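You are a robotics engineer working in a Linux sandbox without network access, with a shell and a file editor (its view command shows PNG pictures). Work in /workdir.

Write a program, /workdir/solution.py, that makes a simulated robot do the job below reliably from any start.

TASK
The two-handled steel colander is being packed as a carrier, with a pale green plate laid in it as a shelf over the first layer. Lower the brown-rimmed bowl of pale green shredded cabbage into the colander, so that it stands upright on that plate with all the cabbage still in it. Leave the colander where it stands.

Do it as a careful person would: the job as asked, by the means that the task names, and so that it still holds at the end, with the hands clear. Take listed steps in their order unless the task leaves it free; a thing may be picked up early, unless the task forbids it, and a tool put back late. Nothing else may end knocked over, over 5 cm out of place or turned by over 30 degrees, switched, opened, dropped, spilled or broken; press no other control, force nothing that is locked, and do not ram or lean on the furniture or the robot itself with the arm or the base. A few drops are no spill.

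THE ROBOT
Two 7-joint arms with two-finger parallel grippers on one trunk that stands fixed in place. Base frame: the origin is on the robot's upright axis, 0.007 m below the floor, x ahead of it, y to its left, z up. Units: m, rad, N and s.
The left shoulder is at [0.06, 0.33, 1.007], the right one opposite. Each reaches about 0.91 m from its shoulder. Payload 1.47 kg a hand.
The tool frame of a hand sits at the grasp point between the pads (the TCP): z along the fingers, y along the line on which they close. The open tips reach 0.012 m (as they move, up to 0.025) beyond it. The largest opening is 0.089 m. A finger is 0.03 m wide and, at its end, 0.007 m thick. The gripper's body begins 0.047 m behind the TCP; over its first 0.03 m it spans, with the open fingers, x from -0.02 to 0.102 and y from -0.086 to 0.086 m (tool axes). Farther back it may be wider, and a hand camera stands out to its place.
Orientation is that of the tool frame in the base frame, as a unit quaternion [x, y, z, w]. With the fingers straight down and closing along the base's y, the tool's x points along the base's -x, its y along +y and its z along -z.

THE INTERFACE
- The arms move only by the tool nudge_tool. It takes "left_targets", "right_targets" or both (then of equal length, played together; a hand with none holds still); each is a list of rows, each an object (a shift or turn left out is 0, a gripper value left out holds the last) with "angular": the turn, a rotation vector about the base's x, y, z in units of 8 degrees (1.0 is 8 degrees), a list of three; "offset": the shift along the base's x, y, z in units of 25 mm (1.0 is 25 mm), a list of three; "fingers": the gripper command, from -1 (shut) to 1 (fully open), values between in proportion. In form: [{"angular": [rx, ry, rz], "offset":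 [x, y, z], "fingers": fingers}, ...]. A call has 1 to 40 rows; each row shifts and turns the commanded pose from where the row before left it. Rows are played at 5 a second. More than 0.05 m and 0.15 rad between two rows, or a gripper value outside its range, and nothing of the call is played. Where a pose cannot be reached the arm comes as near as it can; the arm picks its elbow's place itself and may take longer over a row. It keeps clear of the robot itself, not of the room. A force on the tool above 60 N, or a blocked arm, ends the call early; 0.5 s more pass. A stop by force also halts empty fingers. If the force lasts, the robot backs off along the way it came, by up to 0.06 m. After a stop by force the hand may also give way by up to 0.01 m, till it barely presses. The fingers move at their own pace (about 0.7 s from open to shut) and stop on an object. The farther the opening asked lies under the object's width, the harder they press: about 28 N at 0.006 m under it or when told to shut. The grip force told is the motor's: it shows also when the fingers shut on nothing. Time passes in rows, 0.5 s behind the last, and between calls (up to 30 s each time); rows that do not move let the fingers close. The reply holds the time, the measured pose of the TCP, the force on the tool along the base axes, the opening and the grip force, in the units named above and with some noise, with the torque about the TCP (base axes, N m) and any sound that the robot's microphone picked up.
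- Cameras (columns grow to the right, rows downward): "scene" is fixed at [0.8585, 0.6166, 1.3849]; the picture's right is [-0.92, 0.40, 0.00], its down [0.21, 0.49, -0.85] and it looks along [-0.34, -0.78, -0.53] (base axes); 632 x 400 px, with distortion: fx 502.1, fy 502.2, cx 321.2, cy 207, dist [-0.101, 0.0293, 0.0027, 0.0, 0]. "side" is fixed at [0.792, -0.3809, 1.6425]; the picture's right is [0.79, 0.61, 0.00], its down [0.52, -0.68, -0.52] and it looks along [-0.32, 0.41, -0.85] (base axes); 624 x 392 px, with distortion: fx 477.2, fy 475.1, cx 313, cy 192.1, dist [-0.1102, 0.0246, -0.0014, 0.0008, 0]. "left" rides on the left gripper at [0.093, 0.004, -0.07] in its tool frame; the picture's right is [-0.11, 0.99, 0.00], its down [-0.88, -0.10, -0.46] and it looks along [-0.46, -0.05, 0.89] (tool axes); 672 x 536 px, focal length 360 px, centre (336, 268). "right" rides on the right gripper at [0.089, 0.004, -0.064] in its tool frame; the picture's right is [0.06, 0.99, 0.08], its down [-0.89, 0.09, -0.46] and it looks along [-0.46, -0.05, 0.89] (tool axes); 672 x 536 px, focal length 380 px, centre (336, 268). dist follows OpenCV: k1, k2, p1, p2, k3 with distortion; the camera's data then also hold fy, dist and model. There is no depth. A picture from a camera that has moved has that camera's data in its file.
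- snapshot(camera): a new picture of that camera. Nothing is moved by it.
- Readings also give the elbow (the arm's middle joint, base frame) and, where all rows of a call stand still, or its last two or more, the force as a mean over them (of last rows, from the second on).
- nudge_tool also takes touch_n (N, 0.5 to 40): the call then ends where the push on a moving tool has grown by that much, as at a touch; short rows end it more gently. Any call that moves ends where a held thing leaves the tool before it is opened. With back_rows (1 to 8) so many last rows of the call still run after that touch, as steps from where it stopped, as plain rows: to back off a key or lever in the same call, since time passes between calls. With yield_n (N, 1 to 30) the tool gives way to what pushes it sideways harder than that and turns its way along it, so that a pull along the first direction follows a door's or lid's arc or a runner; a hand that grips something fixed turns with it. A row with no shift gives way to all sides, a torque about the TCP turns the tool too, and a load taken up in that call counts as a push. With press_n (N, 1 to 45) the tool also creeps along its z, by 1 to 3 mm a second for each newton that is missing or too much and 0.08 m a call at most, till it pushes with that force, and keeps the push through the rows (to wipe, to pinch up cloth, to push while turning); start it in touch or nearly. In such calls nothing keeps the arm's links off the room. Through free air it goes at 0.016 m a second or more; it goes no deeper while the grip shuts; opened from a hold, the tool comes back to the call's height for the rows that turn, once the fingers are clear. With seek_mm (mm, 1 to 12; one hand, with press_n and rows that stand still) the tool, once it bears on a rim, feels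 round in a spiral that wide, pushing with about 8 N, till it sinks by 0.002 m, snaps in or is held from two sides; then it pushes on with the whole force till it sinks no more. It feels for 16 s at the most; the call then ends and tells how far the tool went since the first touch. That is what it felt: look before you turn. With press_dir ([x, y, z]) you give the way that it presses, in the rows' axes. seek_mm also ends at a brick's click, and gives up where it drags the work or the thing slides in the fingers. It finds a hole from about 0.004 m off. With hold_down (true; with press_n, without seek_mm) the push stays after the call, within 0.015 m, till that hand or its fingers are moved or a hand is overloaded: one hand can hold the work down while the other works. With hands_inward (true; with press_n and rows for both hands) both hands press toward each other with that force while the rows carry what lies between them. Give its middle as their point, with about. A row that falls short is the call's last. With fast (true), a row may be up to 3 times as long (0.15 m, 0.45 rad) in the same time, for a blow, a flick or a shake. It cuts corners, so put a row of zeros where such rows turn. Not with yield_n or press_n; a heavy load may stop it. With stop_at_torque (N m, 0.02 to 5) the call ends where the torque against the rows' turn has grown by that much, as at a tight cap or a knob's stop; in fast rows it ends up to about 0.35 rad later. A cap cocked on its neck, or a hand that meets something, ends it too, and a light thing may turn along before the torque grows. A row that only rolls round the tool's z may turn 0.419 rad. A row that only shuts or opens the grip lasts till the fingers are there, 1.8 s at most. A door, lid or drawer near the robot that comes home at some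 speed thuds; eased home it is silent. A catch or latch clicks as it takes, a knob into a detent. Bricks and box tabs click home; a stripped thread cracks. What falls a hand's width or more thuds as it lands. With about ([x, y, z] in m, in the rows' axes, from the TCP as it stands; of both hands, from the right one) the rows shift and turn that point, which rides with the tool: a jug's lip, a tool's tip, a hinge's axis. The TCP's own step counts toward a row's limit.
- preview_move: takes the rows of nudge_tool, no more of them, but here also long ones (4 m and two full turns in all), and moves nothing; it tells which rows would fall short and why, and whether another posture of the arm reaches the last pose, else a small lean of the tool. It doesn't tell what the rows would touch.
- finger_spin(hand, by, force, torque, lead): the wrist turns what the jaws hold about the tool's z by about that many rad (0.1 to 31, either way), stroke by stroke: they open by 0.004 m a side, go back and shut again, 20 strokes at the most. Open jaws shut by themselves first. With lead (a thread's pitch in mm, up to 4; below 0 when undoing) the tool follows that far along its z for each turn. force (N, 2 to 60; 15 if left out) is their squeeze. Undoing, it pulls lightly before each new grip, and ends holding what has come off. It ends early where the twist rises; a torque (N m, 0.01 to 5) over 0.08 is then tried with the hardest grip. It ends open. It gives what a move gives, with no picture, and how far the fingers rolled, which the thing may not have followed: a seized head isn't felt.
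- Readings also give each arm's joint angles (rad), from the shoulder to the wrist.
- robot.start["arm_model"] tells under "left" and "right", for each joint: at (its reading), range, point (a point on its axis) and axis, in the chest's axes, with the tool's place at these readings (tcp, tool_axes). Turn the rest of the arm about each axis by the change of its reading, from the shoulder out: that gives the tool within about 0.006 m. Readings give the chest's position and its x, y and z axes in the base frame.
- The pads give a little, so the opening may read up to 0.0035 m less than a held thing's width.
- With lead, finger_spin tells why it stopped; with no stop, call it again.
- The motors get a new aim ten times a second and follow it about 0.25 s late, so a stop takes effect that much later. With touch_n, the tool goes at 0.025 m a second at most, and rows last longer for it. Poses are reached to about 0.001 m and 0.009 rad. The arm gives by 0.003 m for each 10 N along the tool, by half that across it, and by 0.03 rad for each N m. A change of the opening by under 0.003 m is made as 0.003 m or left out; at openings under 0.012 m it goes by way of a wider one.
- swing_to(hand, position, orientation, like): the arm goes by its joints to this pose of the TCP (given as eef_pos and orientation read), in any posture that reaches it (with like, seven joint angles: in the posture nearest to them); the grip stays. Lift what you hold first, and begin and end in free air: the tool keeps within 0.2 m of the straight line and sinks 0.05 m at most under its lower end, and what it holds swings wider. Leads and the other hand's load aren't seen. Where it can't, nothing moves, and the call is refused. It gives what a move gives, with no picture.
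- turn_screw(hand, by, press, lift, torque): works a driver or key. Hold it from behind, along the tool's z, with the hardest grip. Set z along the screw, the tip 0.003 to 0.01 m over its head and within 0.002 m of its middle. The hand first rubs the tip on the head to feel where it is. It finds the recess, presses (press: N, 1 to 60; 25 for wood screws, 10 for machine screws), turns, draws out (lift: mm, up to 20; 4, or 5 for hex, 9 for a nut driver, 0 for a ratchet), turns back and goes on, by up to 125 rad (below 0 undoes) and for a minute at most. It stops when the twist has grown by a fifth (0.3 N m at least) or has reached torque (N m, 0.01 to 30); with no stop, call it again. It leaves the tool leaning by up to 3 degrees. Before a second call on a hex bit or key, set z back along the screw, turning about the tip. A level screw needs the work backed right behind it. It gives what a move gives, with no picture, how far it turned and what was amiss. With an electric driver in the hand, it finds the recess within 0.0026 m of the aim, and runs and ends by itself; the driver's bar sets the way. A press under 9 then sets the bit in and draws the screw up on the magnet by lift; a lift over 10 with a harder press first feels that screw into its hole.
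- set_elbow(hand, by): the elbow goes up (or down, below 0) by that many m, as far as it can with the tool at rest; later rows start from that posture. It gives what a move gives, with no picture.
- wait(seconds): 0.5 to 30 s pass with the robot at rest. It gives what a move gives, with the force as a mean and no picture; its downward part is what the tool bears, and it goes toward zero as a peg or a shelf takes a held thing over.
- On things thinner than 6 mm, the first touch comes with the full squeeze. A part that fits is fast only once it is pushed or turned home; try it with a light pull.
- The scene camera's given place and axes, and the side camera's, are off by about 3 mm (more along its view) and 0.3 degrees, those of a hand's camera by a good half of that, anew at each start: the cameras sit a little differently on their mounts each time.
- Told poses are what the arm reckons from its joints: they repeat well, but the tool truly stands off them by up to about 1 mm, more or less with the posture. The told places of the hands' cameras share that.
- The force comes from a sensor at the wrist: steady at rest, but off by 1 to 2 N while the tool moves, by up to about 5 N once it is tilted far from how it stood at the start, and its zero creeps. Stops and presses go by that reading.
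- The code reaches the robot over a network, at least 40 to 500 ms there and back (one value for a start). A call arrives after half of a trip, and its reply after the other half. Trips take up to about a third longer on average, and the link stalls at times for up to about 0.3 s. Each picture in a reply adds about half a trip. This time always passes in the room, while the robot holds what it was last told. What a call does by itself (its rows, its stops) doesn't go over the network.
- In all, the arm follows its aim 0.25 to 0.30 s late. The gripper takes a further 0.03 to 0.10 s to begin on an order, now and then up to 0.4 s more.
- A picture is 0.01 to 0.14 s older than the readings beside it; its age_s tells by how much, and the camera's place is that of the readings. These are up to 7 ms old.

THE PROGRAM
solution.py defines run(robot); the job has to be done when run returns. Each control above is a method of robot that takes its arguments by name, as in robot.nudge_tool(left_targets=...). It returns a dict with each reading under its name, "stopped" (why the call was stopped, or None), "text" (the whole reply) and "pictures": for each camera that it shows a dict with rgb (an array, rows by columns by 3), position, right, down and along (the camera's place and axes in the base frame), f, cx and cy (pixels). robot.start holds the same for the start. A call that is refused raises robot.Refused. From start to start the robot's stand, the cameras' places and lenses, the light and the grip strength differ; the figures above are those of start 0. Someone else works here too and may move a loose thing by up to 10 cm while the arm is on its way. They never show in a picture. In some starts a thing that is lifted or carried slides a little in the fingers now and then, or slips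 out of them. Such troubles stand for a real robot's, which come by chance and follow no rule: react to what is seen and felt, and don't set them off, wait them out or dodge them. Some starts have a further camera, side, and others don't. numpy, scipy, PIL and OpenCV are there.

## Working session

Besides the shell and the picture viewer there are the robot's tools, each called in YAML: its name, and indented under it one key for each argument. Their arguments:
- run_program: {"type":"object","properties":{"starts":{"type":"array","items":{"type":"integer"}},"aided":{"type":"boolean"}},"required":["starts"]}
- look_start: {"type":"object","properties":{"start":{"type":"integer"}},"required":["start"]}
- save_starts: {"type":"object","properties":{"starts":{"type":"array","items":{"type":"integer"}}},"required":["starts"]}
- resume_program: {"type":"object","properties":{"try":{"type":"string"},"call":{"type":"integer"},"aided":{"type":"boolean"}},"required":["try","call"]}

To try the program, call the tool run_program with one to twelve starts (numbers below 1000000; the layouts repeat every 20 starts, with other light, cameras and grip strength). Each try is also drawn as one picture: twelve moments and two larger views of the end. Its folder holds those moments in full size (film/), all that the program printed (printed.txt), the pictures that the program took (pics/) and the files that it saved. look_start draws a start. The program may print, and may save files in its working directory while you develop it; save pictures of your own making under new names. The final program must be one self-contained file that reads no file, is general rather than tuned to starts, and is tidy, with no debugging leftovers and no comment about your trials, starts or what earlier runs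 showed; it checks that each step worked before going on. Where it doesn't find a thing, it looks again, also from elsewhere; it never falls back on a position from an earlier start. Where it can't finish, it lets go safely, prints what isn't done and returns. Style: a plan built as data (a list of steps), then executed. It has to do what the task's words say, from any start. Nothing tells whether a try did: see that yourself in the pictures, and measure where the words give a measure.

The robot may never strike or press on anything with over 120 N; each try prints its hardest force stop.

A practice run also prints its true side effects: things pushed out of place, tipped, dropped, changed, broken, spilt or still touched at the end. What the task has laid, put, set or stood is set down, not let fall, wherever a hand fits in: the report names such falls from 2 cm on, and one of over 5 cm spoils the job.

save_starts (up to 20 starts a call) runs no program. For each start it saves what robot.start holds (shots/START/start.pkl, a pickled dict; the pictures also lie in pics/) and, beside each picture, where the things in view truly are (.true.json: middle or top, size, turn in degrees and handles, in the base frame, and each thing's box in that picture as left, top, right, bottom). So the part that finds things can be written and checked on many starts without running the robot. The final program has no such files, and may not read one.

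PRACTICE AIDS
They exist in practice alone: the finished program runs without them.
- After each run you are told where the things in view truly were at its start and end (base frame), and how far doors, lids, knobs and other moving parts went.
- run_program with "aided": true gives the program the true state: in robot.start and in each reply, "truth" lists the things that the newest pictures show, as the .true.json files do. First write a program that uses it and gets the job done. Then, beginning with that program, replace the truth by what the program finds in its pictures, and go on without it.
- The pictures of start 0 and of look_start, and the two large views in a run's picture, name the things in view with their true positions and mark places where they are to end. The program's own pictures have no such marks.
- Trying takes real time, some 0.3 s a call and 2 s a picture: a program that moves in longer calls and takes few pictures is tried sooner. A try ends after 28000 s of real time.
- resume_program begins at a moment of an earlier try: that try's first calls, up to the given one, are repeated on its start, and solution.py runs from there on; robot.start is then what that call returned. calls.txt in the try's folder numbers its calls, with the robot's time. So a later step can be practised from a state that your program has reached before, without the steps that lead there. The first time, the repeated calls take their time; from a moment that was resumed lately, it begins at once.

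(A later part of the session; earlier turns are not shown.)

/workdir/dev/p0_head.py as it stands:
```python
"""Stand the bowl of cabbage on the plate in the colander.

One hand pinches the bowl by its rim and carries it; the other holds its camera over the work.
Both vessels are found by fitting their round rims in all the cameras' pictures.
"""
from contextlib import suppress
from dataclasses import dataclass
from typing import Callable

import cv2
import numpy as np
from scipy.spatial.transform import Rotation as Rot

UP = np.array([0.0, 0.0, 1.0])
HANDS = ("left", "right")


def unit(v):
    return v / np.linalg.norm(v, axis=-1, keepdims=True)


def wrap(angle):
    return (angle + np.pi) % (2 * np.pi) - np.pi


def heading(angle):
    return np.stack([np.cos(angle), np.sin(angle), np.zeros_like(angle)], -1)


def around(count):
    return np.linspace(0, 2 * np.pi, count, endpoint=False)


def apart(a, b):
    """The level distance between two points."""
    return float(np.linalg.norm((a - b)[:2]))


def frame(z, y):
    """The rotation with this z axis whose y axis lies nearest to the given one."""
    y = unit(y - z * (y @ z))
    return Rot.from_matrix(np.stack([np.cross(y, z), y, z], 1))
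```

```bash
cd /workdir && ls dev runs | head -100 && cat dev/build.sh && wc -l dev/p*.py solution.py
```

```text
dev:
aided1.py
aided_lib.py
build.sh
common.py
data.py
kin.py
lib.py
lib0.py
m_left0.png
m_left1.png
m_right0.png
m_right1.png
m_scene0.png
m_scene1.png
m_side0.png
m_side1.png
mv.py
p0_head.py
p1_see.py
p2_arm.py
p3_plan.py
p4_job.py
quiet.py
t1.py
t2.pkl
t2.py
t3.py
t4.py
t5.py
t6.py
trace.py
unwrap.py
z.png

runs:
002_start0
005_start0
005_start12
006_start1
006_start11
006_start14
006_start16
006_start2
006_start3
006_start4
006_start5
006_start6
006_start7
006_start8
006_start9
007_start9
cd /workdir/dev; cat p0_head.py p1_see.py p2_arm.py p3_plan.py p4_job.py > lib.py
if [ "$1" = final ]; then cp lib.py ../solution.py; else cat lib.py trace.py > ../solution.py; fi
   43 dev/p0_head.py
  324 dev/p1_see.py
  194 dev/p2_arm.py
  111 dev/p3_plan.py
  369 dev/p4_job.py
 1085 solution.py
 2126 total
```

```bash
cd /workdir && cat dev/p0_head.py dev/p1_see.py
```

```text
"""Stand the bowl of cabbage on the plate in the colander.

One hand pinches the bowl by its rim and carries it; the other holds its camera over the work.
Both vessels are found by fitting their round rims in all the cameras' pictures.
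"""
from contextlib import suppress
from dataclasses import dataclass
from typing import Callable

import cv2
import numpy as np
from scipy.spatial.transform import Rotation as Rot

UP = np.array([0.0, 0.0, 1.0])
HANDS = ("left", "right")


def unit(v):
    return v / np.linalg.norm(v, axis=-1, keepdims=True)


def wrap(angle):
    return (angle + np.pi) % (2 * np.pi) - np.pi


def heading(angle):
    return np.stack([np.cos(angle), np.sin(angle), np.zeros_like(angle)], -1)


def around(count):
    return np.linspace(0, 2 * np.pi, count, endpoint=False)


def apart(a, b):
    """The level distance between two points."""
    return float(np.linalg.norm((a - b)[:2]))


def frame(z, y):
    """The rotation with this z axis whose y axis lies nearest to the given one."""
    y = unit(y - z * (y @ z))
    return Rot.from_matrix(np.stack([np.cross(y, z), y, z], 1))


# ---------------------------------------------------------------- seeing

@dataclass(frozen=True)
class Vessel:
    """The nominal shape of a round vessel. Its place is that of the middle of its rim."""
    name: str
    radius: float
    height: float
    lip: float          # radius of the rim's rounded edge
    inner: tuple        # radius and depth of the rim's inner border
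    slope: float        # of the wall under the rim, from the upright


BOWL = Vessel("bowl of cabbage", 0.0885, 0.067, 0.0022, (0.081, 0.006), np.radians(36))
COLANDER = Vessel("colander", 0.12, 0.125, 0.0017, (0.113, 0.0028), np.radians(15))

SEARCH_AREA = ((0.05, 1.15), (-0.6, 0.6))
TABLE_HEIGHTS = np.arange(0.715, 0.81, 0.015)
CELL = 0.003
LEAST_MATCH = 0.33
GOOD_MATCH = 0.6


class View:
    """A picture with its camera's geometry, in colours that don't depend on the exposure."""

    def __init__(self, name, picture, blockers):
        self.name, self.picture, self.blockers = name, picture, blockers
        self.position = np.array(picture["position"], float)
        self.axes = np.array([picture["right"], picture["down"], picture["along"]], float)
        self.focal = picture["f"]
        red, green, blue = cv2.split(np.log(np.asarray(picture["rgb"], np.float32) + 20))
        self.colours = cv2.merge([(red + green + blue) / 3, 3 * (green - red), 1.5 * (green - blue)])
        self.edge_maps = {}

    def project(self, points):
        """The pixels of these points, and which of them lie in the picture."""
        local = (points - self.position) @ self.axes.T
        depth = np.maximum(local[..., 2], 1e-3)
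        x, y = np.clip(local[..., 0] / depth, -2, 2), np.clip(local[..., 1] / depth, -2, 2)
        k1, k2, p1, p2, k3 = self.picture.get("dist", np.zeros(5))
        r2 = x * x + y * y
        gain = 1 + r2 * (k1 + r2 * (k2 + r2 * k3))
        u = self.picture["cx"] + self.focal * (x * gain + 2 * p1 * x * y + p2 * (r2 + 2 * x * x))
        v = self.picture["cy"] + self.picture.get("fy", self.focal) * (
            y * gain + p1 * (r2 + 2 * y * y) + 2 * p2 * x * y)
        rows, columns = self.colours.shape[:2]
        inside = (r2 < 3) & (u > 2) & (u < columns - 3) & (v > 2) & (v < rows - 3)
        return np.stack([u, v], -1).astype(np.float32), inside

    def shows(self, points):
        """Which points lie in the picture and behind none of the blocking spheres."""
        rays = points - self.position
        lengths = np.linalg.norm(rays, axis=1, keepdims=True)
        centres = self.blockers[:, :3] - self.position
        along = (rays / lengths) @ centres.T
        miss = (centres ** 2).sum(1) - along ** 2
        hidden = (along > 0) & (along < lengths + 0.01) & (miss < self.blockers[:, 3] ** 2)
        return self.project(points)[1] & ~hidden.any(1)

    def pixel_size(self, point):
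        return max(0.03, (point - self.position) @ self.axes[2]) / self.focal

    def edges(self, blur):
        level = int(np.clip(round(2 * np.log2(blur)), 0, 6))
        if level not in self.edge_maps:
            self.edge_maps[level] = edge_map(self.colours, 2 ** (level / 2))
        return self.edge_maps[level]


def sample(image, pixels):
    return cv2.remap(image, pixels, None, cv2.INTER_LINEAR, borderMode=cv2.BORDER_REPLICATE)


def edge_map(colours, blur):
    """Per pixel, scaled to peak near 1: any edge's doubled direction, and the way to pale green."""
    smooth = cv2.GaussianBlur(colours, (0, 0), blur)
    dx = cv2.Sobel(smooth, -1, 1, 0, scale=blur / 8)
    dy = cv2.Sobel(smooth, -1, 0, 1, scale=blur / 8)
    window = np.ones((2 * int(round(1.3 * blur)) + 1,) * 2, np.uint8)
    xx, yy, xy = (dx * dx).sum(2), (dy * dy).sum(2), (dx * dy).sum(2)
    peak = cv2.dilate(xx + yy, window) + 0.03 ** 2
    px, py = dx[..., 0] + dx[..., 1], dy[..., 0] + dy[..., 1]
    pale = px * px + py * py
    gain = np.sqrt(pale) / (cv2.dilate(pale, window) + 0.06 ** 2)
    return cv2.merge([(xx - yy) / peak, 2 * xy / peak, px * gain, py * gain])


def cabbage_map(colours):
    """From 0 to 1, how far each cell of a plan view is yellow-green and finely broken up."""
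    light = cv2.GaussianBlur(colours[..., 0], (0, 0), 0.4)
    grain = np.abs(light - cv2.medianBlur(light, 5))
    rough = cv2.GaussianBlur(np.clip(grain / 0.025 - 0.4, 0, 1), (0, 0), 3)
    tint = cv2.GaussianBlur(colours, (0, 0), 3)
    return (np.clip((rough - 0.22) / 0.3, 0, 1) * np.clip((tint[..., 1] + 0.55) / 0.25, 0, 1)
            * np.clip((tint[..., 2] - 0.03) / 0.15, 0, 1))


def plan_view(view, grid):
    """The picture's colours laid on a level grid, and which cells it covers."""
    pixels, inside = view.project(grid)
    blur = max(0.3, 0.3 * CELL * view.focal / max(0.15, view.position[2] - grid[0, 0, 2] + 0.1))
    return sample(cv2.GaussianBlur(view.colours, (0, 0), blur), pixels), inside


def level_grid(xs, ys, height):
    x, y = np.meshgrid(np.arange(*xs, CELL), np.arange(*ys, CELL))
    return np.stack([x, y, np.full_like(x, height)], -1)


def rim_votes(view, vessel, grid):
    """For each cell of a level grid, how much the picture looks like the vessel's rim round it."""
    colours, inside = plan_view(view, grid)
    edges = edge_map(colours, 1.2) * inside[..., None]
    steps = np.arange(-int(vessel.radius / CELL) - 4, int(vessel.radius / CELL) + 5) * CELL
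    x, y = np.meshgrid(steps, steps)
    radius, angle = np.hypot(x, y), np.arctan2(y, x)

    def gather(image, weights, wave=1.0):
        kernel = (weights * wave / weights.sum()).astype(np.float32)
        return cv2.filter2D(np.ascontiguousarray(image), -1, kernel, borderType=cv2.BORDER_CONSTANT)

    if vessel is COLANDER:
        ring = np.exp(-0.5 * ((radius - vessel.radius) / 0.0025) ** 2)
        votes = gather(edges[..., 0], ring, np.cos(2 * angle)) + gather(edges[..., 1], ring, np.sin(2 * angle))
        return np.maximum(votes - 0.1, 0)
    ring = np.exp(-0.5 * ((radius - vessel.radius + 0.007) / 0.0025) ** 2)
    votes = -gather(edges[..., 2], ring, np.cos(angle)) - gather(edges[..., 3], ring, np.sin(angle))
    return np.maximum(votes, 0) * gather(cabbage_map(colours) * inside, radius < 0.65 * vessel.radius)


def candidates(views, vessel, area, heights):
    """The likeliest places of the vessel's rim, best first."""
    grids = np.array([level_grid(*area, height) for height in heights])
    slack = np.ones((3, 3), np.uint8)
    votes = np.array([sum(cv2.blur(cv2.dilate(rim_votes(view, vessel, grid), slack), (3, 3)) for view in views)
                      for grid in grids])
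    for _ in range(3):
        best = grids[np.unravel_index(votes.argmax(), votes.shape)]
        yield best
        votes[np.linalg.norm((grids - best)[..., :2], axis=-1) < 0.05] = -1


def rim_match(view, vessel, centres, axes, blur):
    """For many poses of a rim, how well the picture's edges agree at each place round it."""
    angles = around(72)
    first = unit(np.cross([0.0, 1.0, 0.0], axes))[:, None]
    second = np.cross(axes[:, None], first)
    outward = first * np.cos(angles)[:, None] + second * np.sin(angles)[:, None]
    tangent = second * np.cos(angles)[:, None] - first * np.sin(angles)[:, None]
    centres, axes = centres[:, None], axes[:, None]
    core = centres + outward * (vessel.radius - vessel.lip) - axes * vessel.lip
    rays = core - view.position
    across = unit(np.cross(rays, tangent))
    border = centres + outward * vessel.inner[0] - axes * vessel.inner[1]
    inset = np.minimum(((border - core) * across).sum(-1, keepdims=True), -vessel.lip)
    outer_pixels, inside = view.project(core + across * vessel.lip)
    run = view.project(core + across * vessel.lip + tangent * 1e-3)[0] - outer_pixels
    run /= np.linalg.norm(run, axis=-1, keepdims=True) + 1e-9
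    nx, ny = -run[..., 1], run[..., 0]
    outer = sample(view.edges(blur), outer_pixels)
    inner = sample(view.edges(blur), view.project(core + across * inset)[0])

    def edge(found):
        return found[..., 0] * (nx * nx - ny * ny) + found[..., 1] * 2 * nx * ny

    def paler_inside(found):
        return -(found[..., 2] * nx + found[..., 3] * ny)

    if vessel is BOWL:
        return inside * (edge(outer) + paler_inside(inner)) / 2
    wall = outward * np.cos(vessel.slope) - axes * np.sin(vessel.slope)
    share = np.where((rays * wall).sum(-1) < 0, 0.5, 0.35)
    outline = (edge(outer) + np.maximum(paler_inside(outer), 0)) / 2
    return inside * ((1 - share) * outline + share * edge(inner))


@dataclass
class Sighting:
    """A rim of the nominal size as one picture shows it."""
    view: View
    centre: np.ndarray
    axis: np.ndarray
    match: float
    shown: float


def fit_rim(view, vessel, poses, spread, reach):
    """Narrow down on the rim's best pose; poses turns rows of parameters into centres and axes."""
    random = np.random.default_rng(0)
    mean, scatter = np.zeros(len(spread)), np.diag(np.square(spread))
    for stage in range(2 * len(spread) + 2):
        (centre,), (axis,) = poses(mean[None])
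        first = unit(np.cross([0.0, 1.0, 0.0], axis))
        rim = heading(around(72)) @ np.array([first, np.cross(axis, first), axis])
        shown = view.shows(centre + vessel.radius * rim)
        if shown.mean() < 0.3:
            return None
        trials = random.multivariate_normal(mean, scatter, len(spread) * (140 if stage == 0 else 55))
        blur = max(reach * 0.6 ** stage, 0.0007) / view.pixel_size(centre)
        scores = rim_match(view, vessel, *poses(trials), blur)[:, shown].mean(1)
        best = trials[np.argsort(scores)[-5 * len(spread):]]
        mean, scatter = best.mean(0), 1.3 * np.cov(best.T) + 0.08 * scatter
    centres, axes = poses(mean[None])
    match = rim_match(view, vessel, centres, axes, 1.4 * blur)[0, shown].mean()
    return Sighting(view, centres[0], axes[0], match, shown.mean()) if match > LEAST_MATCH else None


def sight_level(view, vessel, guess):
    """Fit a level rim near the guess."""
    ray = guess - view.position
    to_base = frame(unit(ray), view.axes[1])

    def poses(shifts):
        return guess + to_base.apply(shifts), np.tile(UP, (len(shifts), 1))
    return fit_rim(view, vessel, poses, [0.004, 0.004, 0.004 + 0.012 * np.linalg.norm(ray)], 0.003)


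def sight_tilted(view, guess, axis, pivot, turns, shifts):
    """Fit the bowl's rim where it may have turned about the pivot, and shifted, by about these vectors."""
    turns, shifts = np.array(turns), np.array(shifts)

    def poses(amounts):
        turn = Rot.from_rotvec(amounts[:, :len(turns)] @ turns)
        return pivot + turn.apply(guess - pivot) + amounts[:, len(turns):] @ shifts, turn.apply(axis)
    return fit_rim(view, BOWL, poses, np.ones(len(turns) + len(shifts)), 0.003)


@dataclass
class Found:
    """A level rim as all the pictures that agree show it."""
    centre: np.ndarray
    size: float         # as a share of the nominal size
    sightings: list


def fuse(sightings, vessel, before):
    """Weigh sightings by their cameras' errors; an earlier find steadies the height and size."""
    sightings = list(sightings)
    while True:
        rows, values = [[0, 0, 0, 1 / 0.015]], [1 / 0.015]
        if before:
            rows = [[0, 0, 0, 1 / 0.008], [0, 0, 1 / 0.003, 0]]
            values = [before.size / 0.008, before.centre[2] / 0.003]
        priors = len(rows)
        for sighting in sightings:
            view = sighting.view
            ray = sighting.centre - view.position
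            distance, along = np.linalg.norm(ray), np.outer(unit(ray), unit(ray))
            mounting = np.hypot(0.003, 0.005 * distance) * (0.55 if view.name in HANDS else 1.0)
            ranging = distance * (0.005 + 0.4 * view.pixel_size(sighting.centre) / vessel.radius)
            weight = (np.eye(3) - along) / mounting + along / np.hypot(1.5 * mounting, ranging / sighting.shown ** 2)
            weight *= min(1.0, sighting.shown / 0.7)
            rows.extend(weight @ np.c_[np.eye(3), -ray])
            values.extend(weight @ view.position)
        solution = np.linalg.lstsq(np.array(rows), np.array(values), rcond=None)[0]
        misfit = np.linalg.norm((np.array(rows) @ solution - values)[priors:].reshape(-1, 3), axis=1)
        if misfit.max() < 4 or len(sightings) == 1:
            return Found(solution[:3], solution[3], sightings)
        del sightings[int(np.argmax(misfit / [s.match * s.shown for s in sightings]))]


def cabbage_share(view, centre):
    """How much of what shows inside a rim at this place looks like shredded cabbage."""
    grid = level_grid(centre[0] + np.array([-0.075, 0.075]), centre[1] + np.array([-0.075, 0.075]), centre[2] - 0.01)
    middle = np.linalg.norm((grid - centre)[..., :2], axis=-1) < 0.5 * BOWL.radius
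    shown = view.shows(grid[middle])
    return cabbage_map(plan_view(view, grid)[0])[middle][shown].sum() / max(shown.sum(), len(shown) / 2)


def locate(views, vessel, before=None):
    """Find the vessel anywhere in reach, or within a short slide of where it was before."""
    area, heights = SEARCH_AREA, TABLE_HEIGHTS + vessel.height
    if before:
        area, heights = before.centre[:2, None] + [-0.27, 0.27], before.centre[2:]
    for guess in candidates(views, vessel, area, heights):
        best = {}
        for _ in range(2):
            for view in views:
                known = best.get(view.name)
                if known is None or known.match < GOOD_MATCH:
                    sighting = sight_level(view, vessel, guess)
                    if sighting and (known is None or sighting.match > known.match):
                        best[view.name] = sighting
            if not best:
                break
            found = fuse(best.values(), vessel, before)
            guess = found.centre
        if best and is_convincing(found, vessel):
            return found
    return None


def is_convincing(found, vessel):
    evidence = sum((s.match - LEAST_MATCH) * s.shown for s in found.sightings)
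    if evidence < 0.13 or abs(found.size - 1) > 0.06:
        return False
    return vessel is COLANDER or max(cabbage_share(s.view, s.centre) for s in found.sightings) > 0.72


def handle_bearing(colander):
    """The direction of the line through the colander's two wire handles."""
    corners = np.array([[0.123, -0.036], [0.141, -0.033], [0.148, -0.025], [0.148, 0.025],
                        [0.141, 0.033], [0.123, 0.036]])
    pieces = list(zip(corners[::2], corners[1::2], (4, 10, 4)))
    wire = np.vstack([np.linspace(a, b, count) for a, b, count in pieces]) @ [1, 1j]
    runs = np.vstack([np.tile(unit(b - a), (count, 1)) for a, b, count in pieces]) @ [1, 1j]
    bearings = around(120)
    turns = np.exp(1j * bearings)[:, None]
    votes = np.zeros(len(bearings))
    for sighting in colander.sightings:
        view, responses = sighting.view, []
        edges = view.edges(0.001 / view.pixel_size(sighting.centre))
        for aside in np.linspace(-0.004, 0.004, 7):
            flat = np.array([(wire + runs * (1j * aside + ahead)) * turns for ahead in (0, 0.001)])
            points = sighting.centre + np.stack([flat.real, flat.imag, np.full(flat.shape, -0.004)], -1)
            (pixels, further), (inside, _) = view.project(points)
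            angle = np.angle((further - pixels) @ [1, 1j])
            found = sample(edges, pixels)
            responses.append(-(found[..., 0] * np.cos(2 * angle) + found[..., 1] * np.sin(2 * angle)) * inside)
        votes += np.mean(responses, axis=(0, 2))
    return bearings[np.argmax(votes[:60] + votes[60:])]
```

```bash
cd /workdir && cat dev/p2_arm.py dev/p3_plan.py
```

```text
# ---------------------------------------------------------------- the arms

OPEN = 0.089
ROWS_A_SECOND = 5


class Setback(Exception):
    """A step didn't work out."""


class Arm:
    """The kinematics and the rough bulk of one arm."""

    def __init__(self, start, hand):
        model = start["arm_model"][hand]
        chest, axes = np.array(start["chest position"]), np.array(start["chest axes"])
        self.home = np.array(model["at"])
        self.points = chest + np.array(model["point"]) @ axes
        self.axes = np.array(model["axis"]) @ axes
        self.tcp = chest + np.array(model["tcp"]) @ axes
        self.tool = Rot.from_quat(start[hand + "_orientation"])

    def forward(self, joints):
        """The tool's place and rotation, and each joint's point and axis."""
        turns = Rot.from_rotvec(self.axes * (joints - self.home)[:, None]).as_matrix()
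        turn, shift, points, axes = np.eye(3), np.zeros(3), [], []
        for own, point, axis in zip(turns, self.points, self.axes):
            points.append(turn @ point + shift)
            axes.append(turn @ axis)
            turn = turn @ own
            shift = points[-1] - turn @ point
        return turn @ self.tcp + shift, Rot.from_matrix(turn) * self.tool, np.array(points), np.array(axes)

    def solve(self, position, rotation):
        """Joint angles for this pose with the elbow straight up, or None."""
        bearing = np.arctan2(*(position - self.points[0])[1::-1])
        joints = np.array([bearing * np.sign(self.axes[0, 2]), 0.2, 0.0, 1.8, 0.0, 1.3, 0.0])
        free, aim = [0, 1, 3, 4, 5], rotation.apply(UP)
        for _ in range(25):
            tcp, tool, points, axes = self.forward(joints)
            along = tool.apply(UP)
            error = np.r_[position - tcp, 0.3 * (aim - along)]
            if np.linalg.norm(error) < 1e-3:
                joints[6] = wrap((rotation * tool.inv()).as_rotvec() @ axes[6])
                return joints
            jacobian = np.hstack([np.cross(axes, tcp - points), 0.3 * np.cross(axes, along)])[free].T
            step = np.linalg.solve(jacobian.T @ jacobian + 1e-4 * np.eye(5), jacobian.T @ error)
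            joints[free] += step / max(1.0, np.abs(step).max() / 0.3)
        return None

    def bulk(self, joints):
        """Spheres (x, y, z, radius) that fill the arm from its foot to the gripper's body."""
        tcp, tool, points, _ = self.forward(np.array(joints))
        chain = [points[0] - 0.25 * UP, points[0], points[3], points[5], points[6], tcp - tool.apply(0.09 * UP)]
        links = np.vstack([np.linspace(a, b, 5) for a, b in zip(chain, chain[1:])])
        return np.vstack([spheres(links, 0.055), spheres(tcp + tool.apply([[0.085, 0, -0.075]]), 0.035)])


def spheres(centres, radius):
    return np.c_[centres, np.full(len(centres), radius)]


def finger_bulk(position, rotation, gap):
    """Spheres that fill the fingers at this opening."""
    back = 0.013 * (gap / OPEN) ** 2
    parts = [(x, side * (gap / 2 + y), z - back, radius)
             for side in (-1, 1) for x in (-0.009, 0.0, 0.009)
             for y, z, radius in ((0.003, 0.018, 0.008), (0.005, 0.006, 0.009), (0.006, -0.008, 0.01),
                                  (0.014, -0.024, 0.014), (0.028, -0.042, 0.02))]
    parts = np.array(parts)
    return np.c_[position + rotation.apply(parts[:, :3]), parts[:, 3]]


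def bowl_bulk(centre):
    return np.vstack([spheres(centre + 0.066 * heading(around(16)) - 0.012 * UP, 0.025),
                      spheres([centre - 0.018 * UP], 0.058)])


class Rig:
    """The robot's controls in metres and radians, with its latest readings."""

    def __init__(self, robot):
        self.robot = robot
        self.readings = dict(robot.start)
        self.cameras = list(robot.start["pictures"])
        self.arms = {hand: Arm(robot.start, hand) for hand in HANDS}
        self.mounts = {hand: self.mount(hand, robot.start["pictures"][hand]) for hand in HANDS}

    def mount(self, hand, picture):
        """The hand camera's place and rotation in the tool frame, and its half field of view."""
        position, rotation = self.pose(hand)
        axes = Rot.from_matrix(np.stack([picture["right"], picture["down"], picture["along"]], 1))
        return (rotation.inv().apply(picture["position"] - position), rotation.inv() * axes,
                np.array([picture["cx"], picture["cy"]]) / picture["f"])

    def call(self, control, **arguments):
        try:
            reply = getattr(self.robot, control)(**arguments)
        except self.robot.Refused as refusal:
            raise Setback(f"{control} was refused: {refusal}") from refusal
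        self.readings.update(reply)
        return reply

    def pose(self, hand):
        return np.array(self.readings[hand + "_eef_pos"]), Rot.from_quat(self.readings[hand + "_orientation"])

    def gap(self, hand):
        return self.readings[hand + "_finger_gap"]

    def bulk(self, hand):
        return self.arms[hand].bulk(self.readings[hand + "_joint angles"])

    def is_holding(self, hand):
        return self.gap(hand) > 0.002 and self.readings[hand + "_gripper_force"] > 8

    def load(self, hand):
        """The downward force on the tool at rest."""
        return -self.call("wait", seconds=0.5)[hand + "_ft_force"][2]

    def rows(self, hand, position, rotation, speed, gap):
        """Rows that ease the tool along a straight line to this pose."""
        start, turned = self.pose(hand)
        shift = position - start
        turn = np.zeros(3) if rotation is None else (rotation * turned.inv()).as_rotvec()
        seconds = max(np.linalg.norm(shift) / speed, np.linalg.norm(turn) / 0.45)
        count = int(np.clip(np.ceil(seconds * ROWS_A_SECOND), 1, 40))
        pace = np.minimum(np.minimum(np.arange(count) + 1, count - np.arange(count)), 3)
        fingers = {} if gap is None else {"fingers": 2 * gap / OPEN - 1}
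        return [{**row_of(shift * share, turn * share), **fingers} for share in pace / pace.sum()]

    def move(self, hand, position, rotation=None, speed=0.12, gap=None, touch=None):
        """Go straight to this pose; True if a touch ended the move on the way."""
        arguments = {hand + "_targets": self.rows(hand, position, rotation, speed, gap)}
        if touch:
            arguments["touch_n"] = touch
        held = self.is_holding(hand) and gap is None
        stopped = self.call("nudge_tool", **arguments)["stopped"]
        if held and not self.is_holding(hand):
            raise Setback("the bowl slipped out of the fingers")
        if stopped and touch and "as much as was asked" in stopped:
            return True
        if stopped or np.linalg.norm(self.pose(hand)[0] - position) > 0.008:
            raise Setback(stopped or f"the {hand} hand fell short")
        return False

    def feel(self, hand, position, speed, touch):
        """Creep toward the position; True once a touch comes twice at the same spot."""
        way, last = unit(position - self.pose(hand)[0]), None
        for _ in range(5):
            if not self.move(hand, position, speed=speed, touch=touch):
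                return False
            spot = self.pose(hand)[0]
            if last is not None and abs((spot - last) @ way) < 0.0015:
                return True
            last = spot
            self.move(hand, spot - 0.004 * way, speed=0.02)
        return False

    def grip(self, hand, gap):
        self.call("nudge_tool", **{hand + "_targets": [{"fingers": 2 * gap / OPEN - 1}]})

    def rise(self, hand, height, gap=None):
        position = self.pose(hand)[0]
        if position[2] < height - 0.002:
            self.move(hand, np.r_[position[:2], height], gap=gap)

    def swing(self, hand, position, rotation):
        joints = self.arms[hand].solve(position, rotation)
        if joints is None:
            raise Setback(f"the {hand} hand can't reach its place")
        stopped = self.call("swing_to", hand=hand, position=position.tolist(),
                            orientation=rotation.as_quat().tolist(), like=joints.tolist())["stopped"]
        if stopped or np.linalg.norm(self.pose(hand)[0] - position) > 0.02:
            raise Setback(stopped or f"the {hand} hand fell short")

    def can_follow(self, hand, poses):
        poses = [self.pose(hand), *poses]
        rows = [row_of(b[0] - a[0], (b[1] * a[1].inv()).as_rotvec()) for a, b in zip(poses, poses[1:])]
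        return f"{hand} hand would fall short" not in self.call("preview_move", **{hand + "_targets": rows})

    def view(self, camera, picture=None, carried=None):
        """A view from this camera, new unless a picture is given, with what blocks it."""
        picture = picture or self.call("snapshot", camera=camera)["pictures"][camera]
        blockers = [self.bulk(hand) for hand in HANDS if hand != camera]
        blockers += [finger_bulk(*self.pose(hand), self.gap(hand)) for hand in HANDS]
        if carried is not None:
            blockers.append(bowl_bulk(carried))
        return View(camera, picture, np.vstack(blockers))


def row_of(shift, turn):
    return {"offset": (shift / 0.025).tolist(), "angular": (np.degrees(turn) / 8).tolist()}


# ---------------------------------------------------------------- choosing the grip

BITE = 0.008                    # the TCP this far down the wall: the pads then hold by their whole length
SET_TILT = np.radians(4)        # far side down at the plate, to keep the knuckle off the colander's rim
HOVER = 0.165                   # over the bowl's rim
CARRY = 0.045                   # the bowl's foot over the colander's rim
TRAVEL = 0.3                    # over the table, for swings of an empty hand


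@dataclass(frozen=True)
class Grip:
    """Which hand takes the rim, which way round, and on which side at each end of the way."""
    hand: str
    flip: int
    pick_side: float
    set_side: float

    @property
    def other(self):
        return HANDS[1 - HANDS.index(self.hand)]


def pinch_pose(centre, side, flip, size=1.0):
    """The tool's pose on a level bowl: the fingers lie along its wall, one in and one out."""
    outward = heading(side)
    along = -outward * np.sin(BOWL.slope) - UP * np.cos(BOWL.slope)
    return centre + outward * (size * BOWL.radius - 0.0015) + along * BITE, frame(along, flip * outward)


def pick_poses(bowl, side, flip):
    return [pinch_pose(bowl + lift * UP, side, flip) for lift in (0, COLANDER.height + CARRY)]


def set_poses(colander, side, flip):
    return [pinch_pose(colander - 0.01 * heading(side) + lift * UP, side, flip) for lift in (BOWL.height + CARRY, 0)]


def route(grip, bowl, colander):
    return pick_poses(bowl, grip.pick_side, grip.flip) + set_poses(colander, grip.set_side, grip.flip)


def excess(amount, scale):
    return (max(0.0, amount) / scale) ** 2


def strain(joints):
    """A cost for a folded or stretched elbow and for a wrist that is straight or far round."""
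    if joints is None:
        return np.inf
    return (excess(joints[3] - 2.45, 0.2) + excess(1.25 - joints[3], 0.3) + excess(0.55 - joints[5], 0.2)
            + excess(abs(joints[4]) - 1.1, 0.3) + excess(abs(joints[6]) - 2.2, 0.25))


def clearance(first, second):
    distances = np.linalg.norm(first[:, None, :3] - second[:, :3], axis=-1)
    return (distances - first[:, None, 3] - second[:, 3]).min()


def rank_grips(arms, bowl, colander, handles):
    """Grips by ease of reach and by room to the robot itself, the colander and its handles."""
    sides, ranked = np.radians(np.arange(45, 316, 15)), []
    for hand, other in (HANDS, HANDS[::-1]):
        arm = arms[hand]
        column = np.linspace(-0.25 * UP, 0.3 * UP, 8)
        fixed = np.vstack([spheres(arms[other].points[0] + column, 0.09),
                           spheres(arm.points[0] * UP + column, 0.02)])

        def effort(poses):
            postures = [arm.solve(*pose) for pose in poses]
            if any(joints is None for joints in postures):
                return np.inf, 0.0
            room = min(clearance(arm.bulk(joints), fixed) for joints in postures)
            return sum(map(strain, postures)) + excess(0.06 - room, 0.015), postures[0][6]

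        for flip in (1, -1):
            picks = [effort(pick_poses(bowl, side, flip)) for side in sides]
            sets = [effort(set_poses(colander, side, flip)) for side in sides]
            for pick_side, (pick_cost, pick_roll) in zip(sides, picks):
                position, rotation = pinch_pose(bowl, pick_side, flip)
                body = position + rotation.apply([[0.09, 0, -0.06], [0, 0, -0.15]])
                pick_cost += excess(0.21 - min(apart(point, colander) for point in body), 0.012)
                for set_side, (set_cost, set_roll) in zip(sides, sets):
                    off_handle = np.degrees(abs(wrap(2 * (set_side - handles)))) / 2
                    cost = pick_cost + set_cost + (pick_side - set_side) ** 2 + excess(48 - off_handle, 6)
                    if np.isfinite(cost) and abs(pick_roll - set_roll) < 2.7 and abs(pick_side - set_side) < 2.2:
                        ranked.append((cost, Grip(hand, flip, pick_side, set_side)))
    return [grip for _, grip in sorted(ranked, key=lambda entry: entry[0])]


def rank_lookouts(rig, hand, places, busy):
    """Poses from which this hand's camera shows the places and its arm keeps off the busy spheres."""
    arm, (offset, axes, field) = rig.arms[hand], rig.mounts[hand]
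    outline = np.vstack([place + 0.13 * heading(around(12)) for place in places])
    ranked = []
    for distance in (0.25, 0.33, 0.41, 0.5, 0.6):
        for outward in heading(np.radians(np.arange(75, 286, 15))):
            lean = np.arctan2(distance, 0.36) - 0.36
            rotation = frame(-outward * np.sin(lean) - UP * np.cos(lean), np.cross(outward, UP))
            eye = np.mean(places, axis=0) + outward * distance + 0.36 * UP
            position = eye - rotation.apply(offset)
            joints = arm.solve(position, rotation)
            if joints is None or abs(joints[6]) > 2.95:
                continue
            x, y, depth = (rotation * axes).inv().apply(outline - eye).T
            unseen = (abs(x) > field[0] * depth) | (y < -field[1] * depth) | (y > 0.25 * depth)
            cost = (0.3 * strain(joints) + excess(0.14 - clearance(arm.bulk(joints)[10:], busy), 0.025)
                    + distance / 0.1 + 10 * unseen.mean())
            ranked.append((cost, (position, rotation)))
    return [pose for _, pose in sorted(ranked, key=lambda entry: entry[0])]
```

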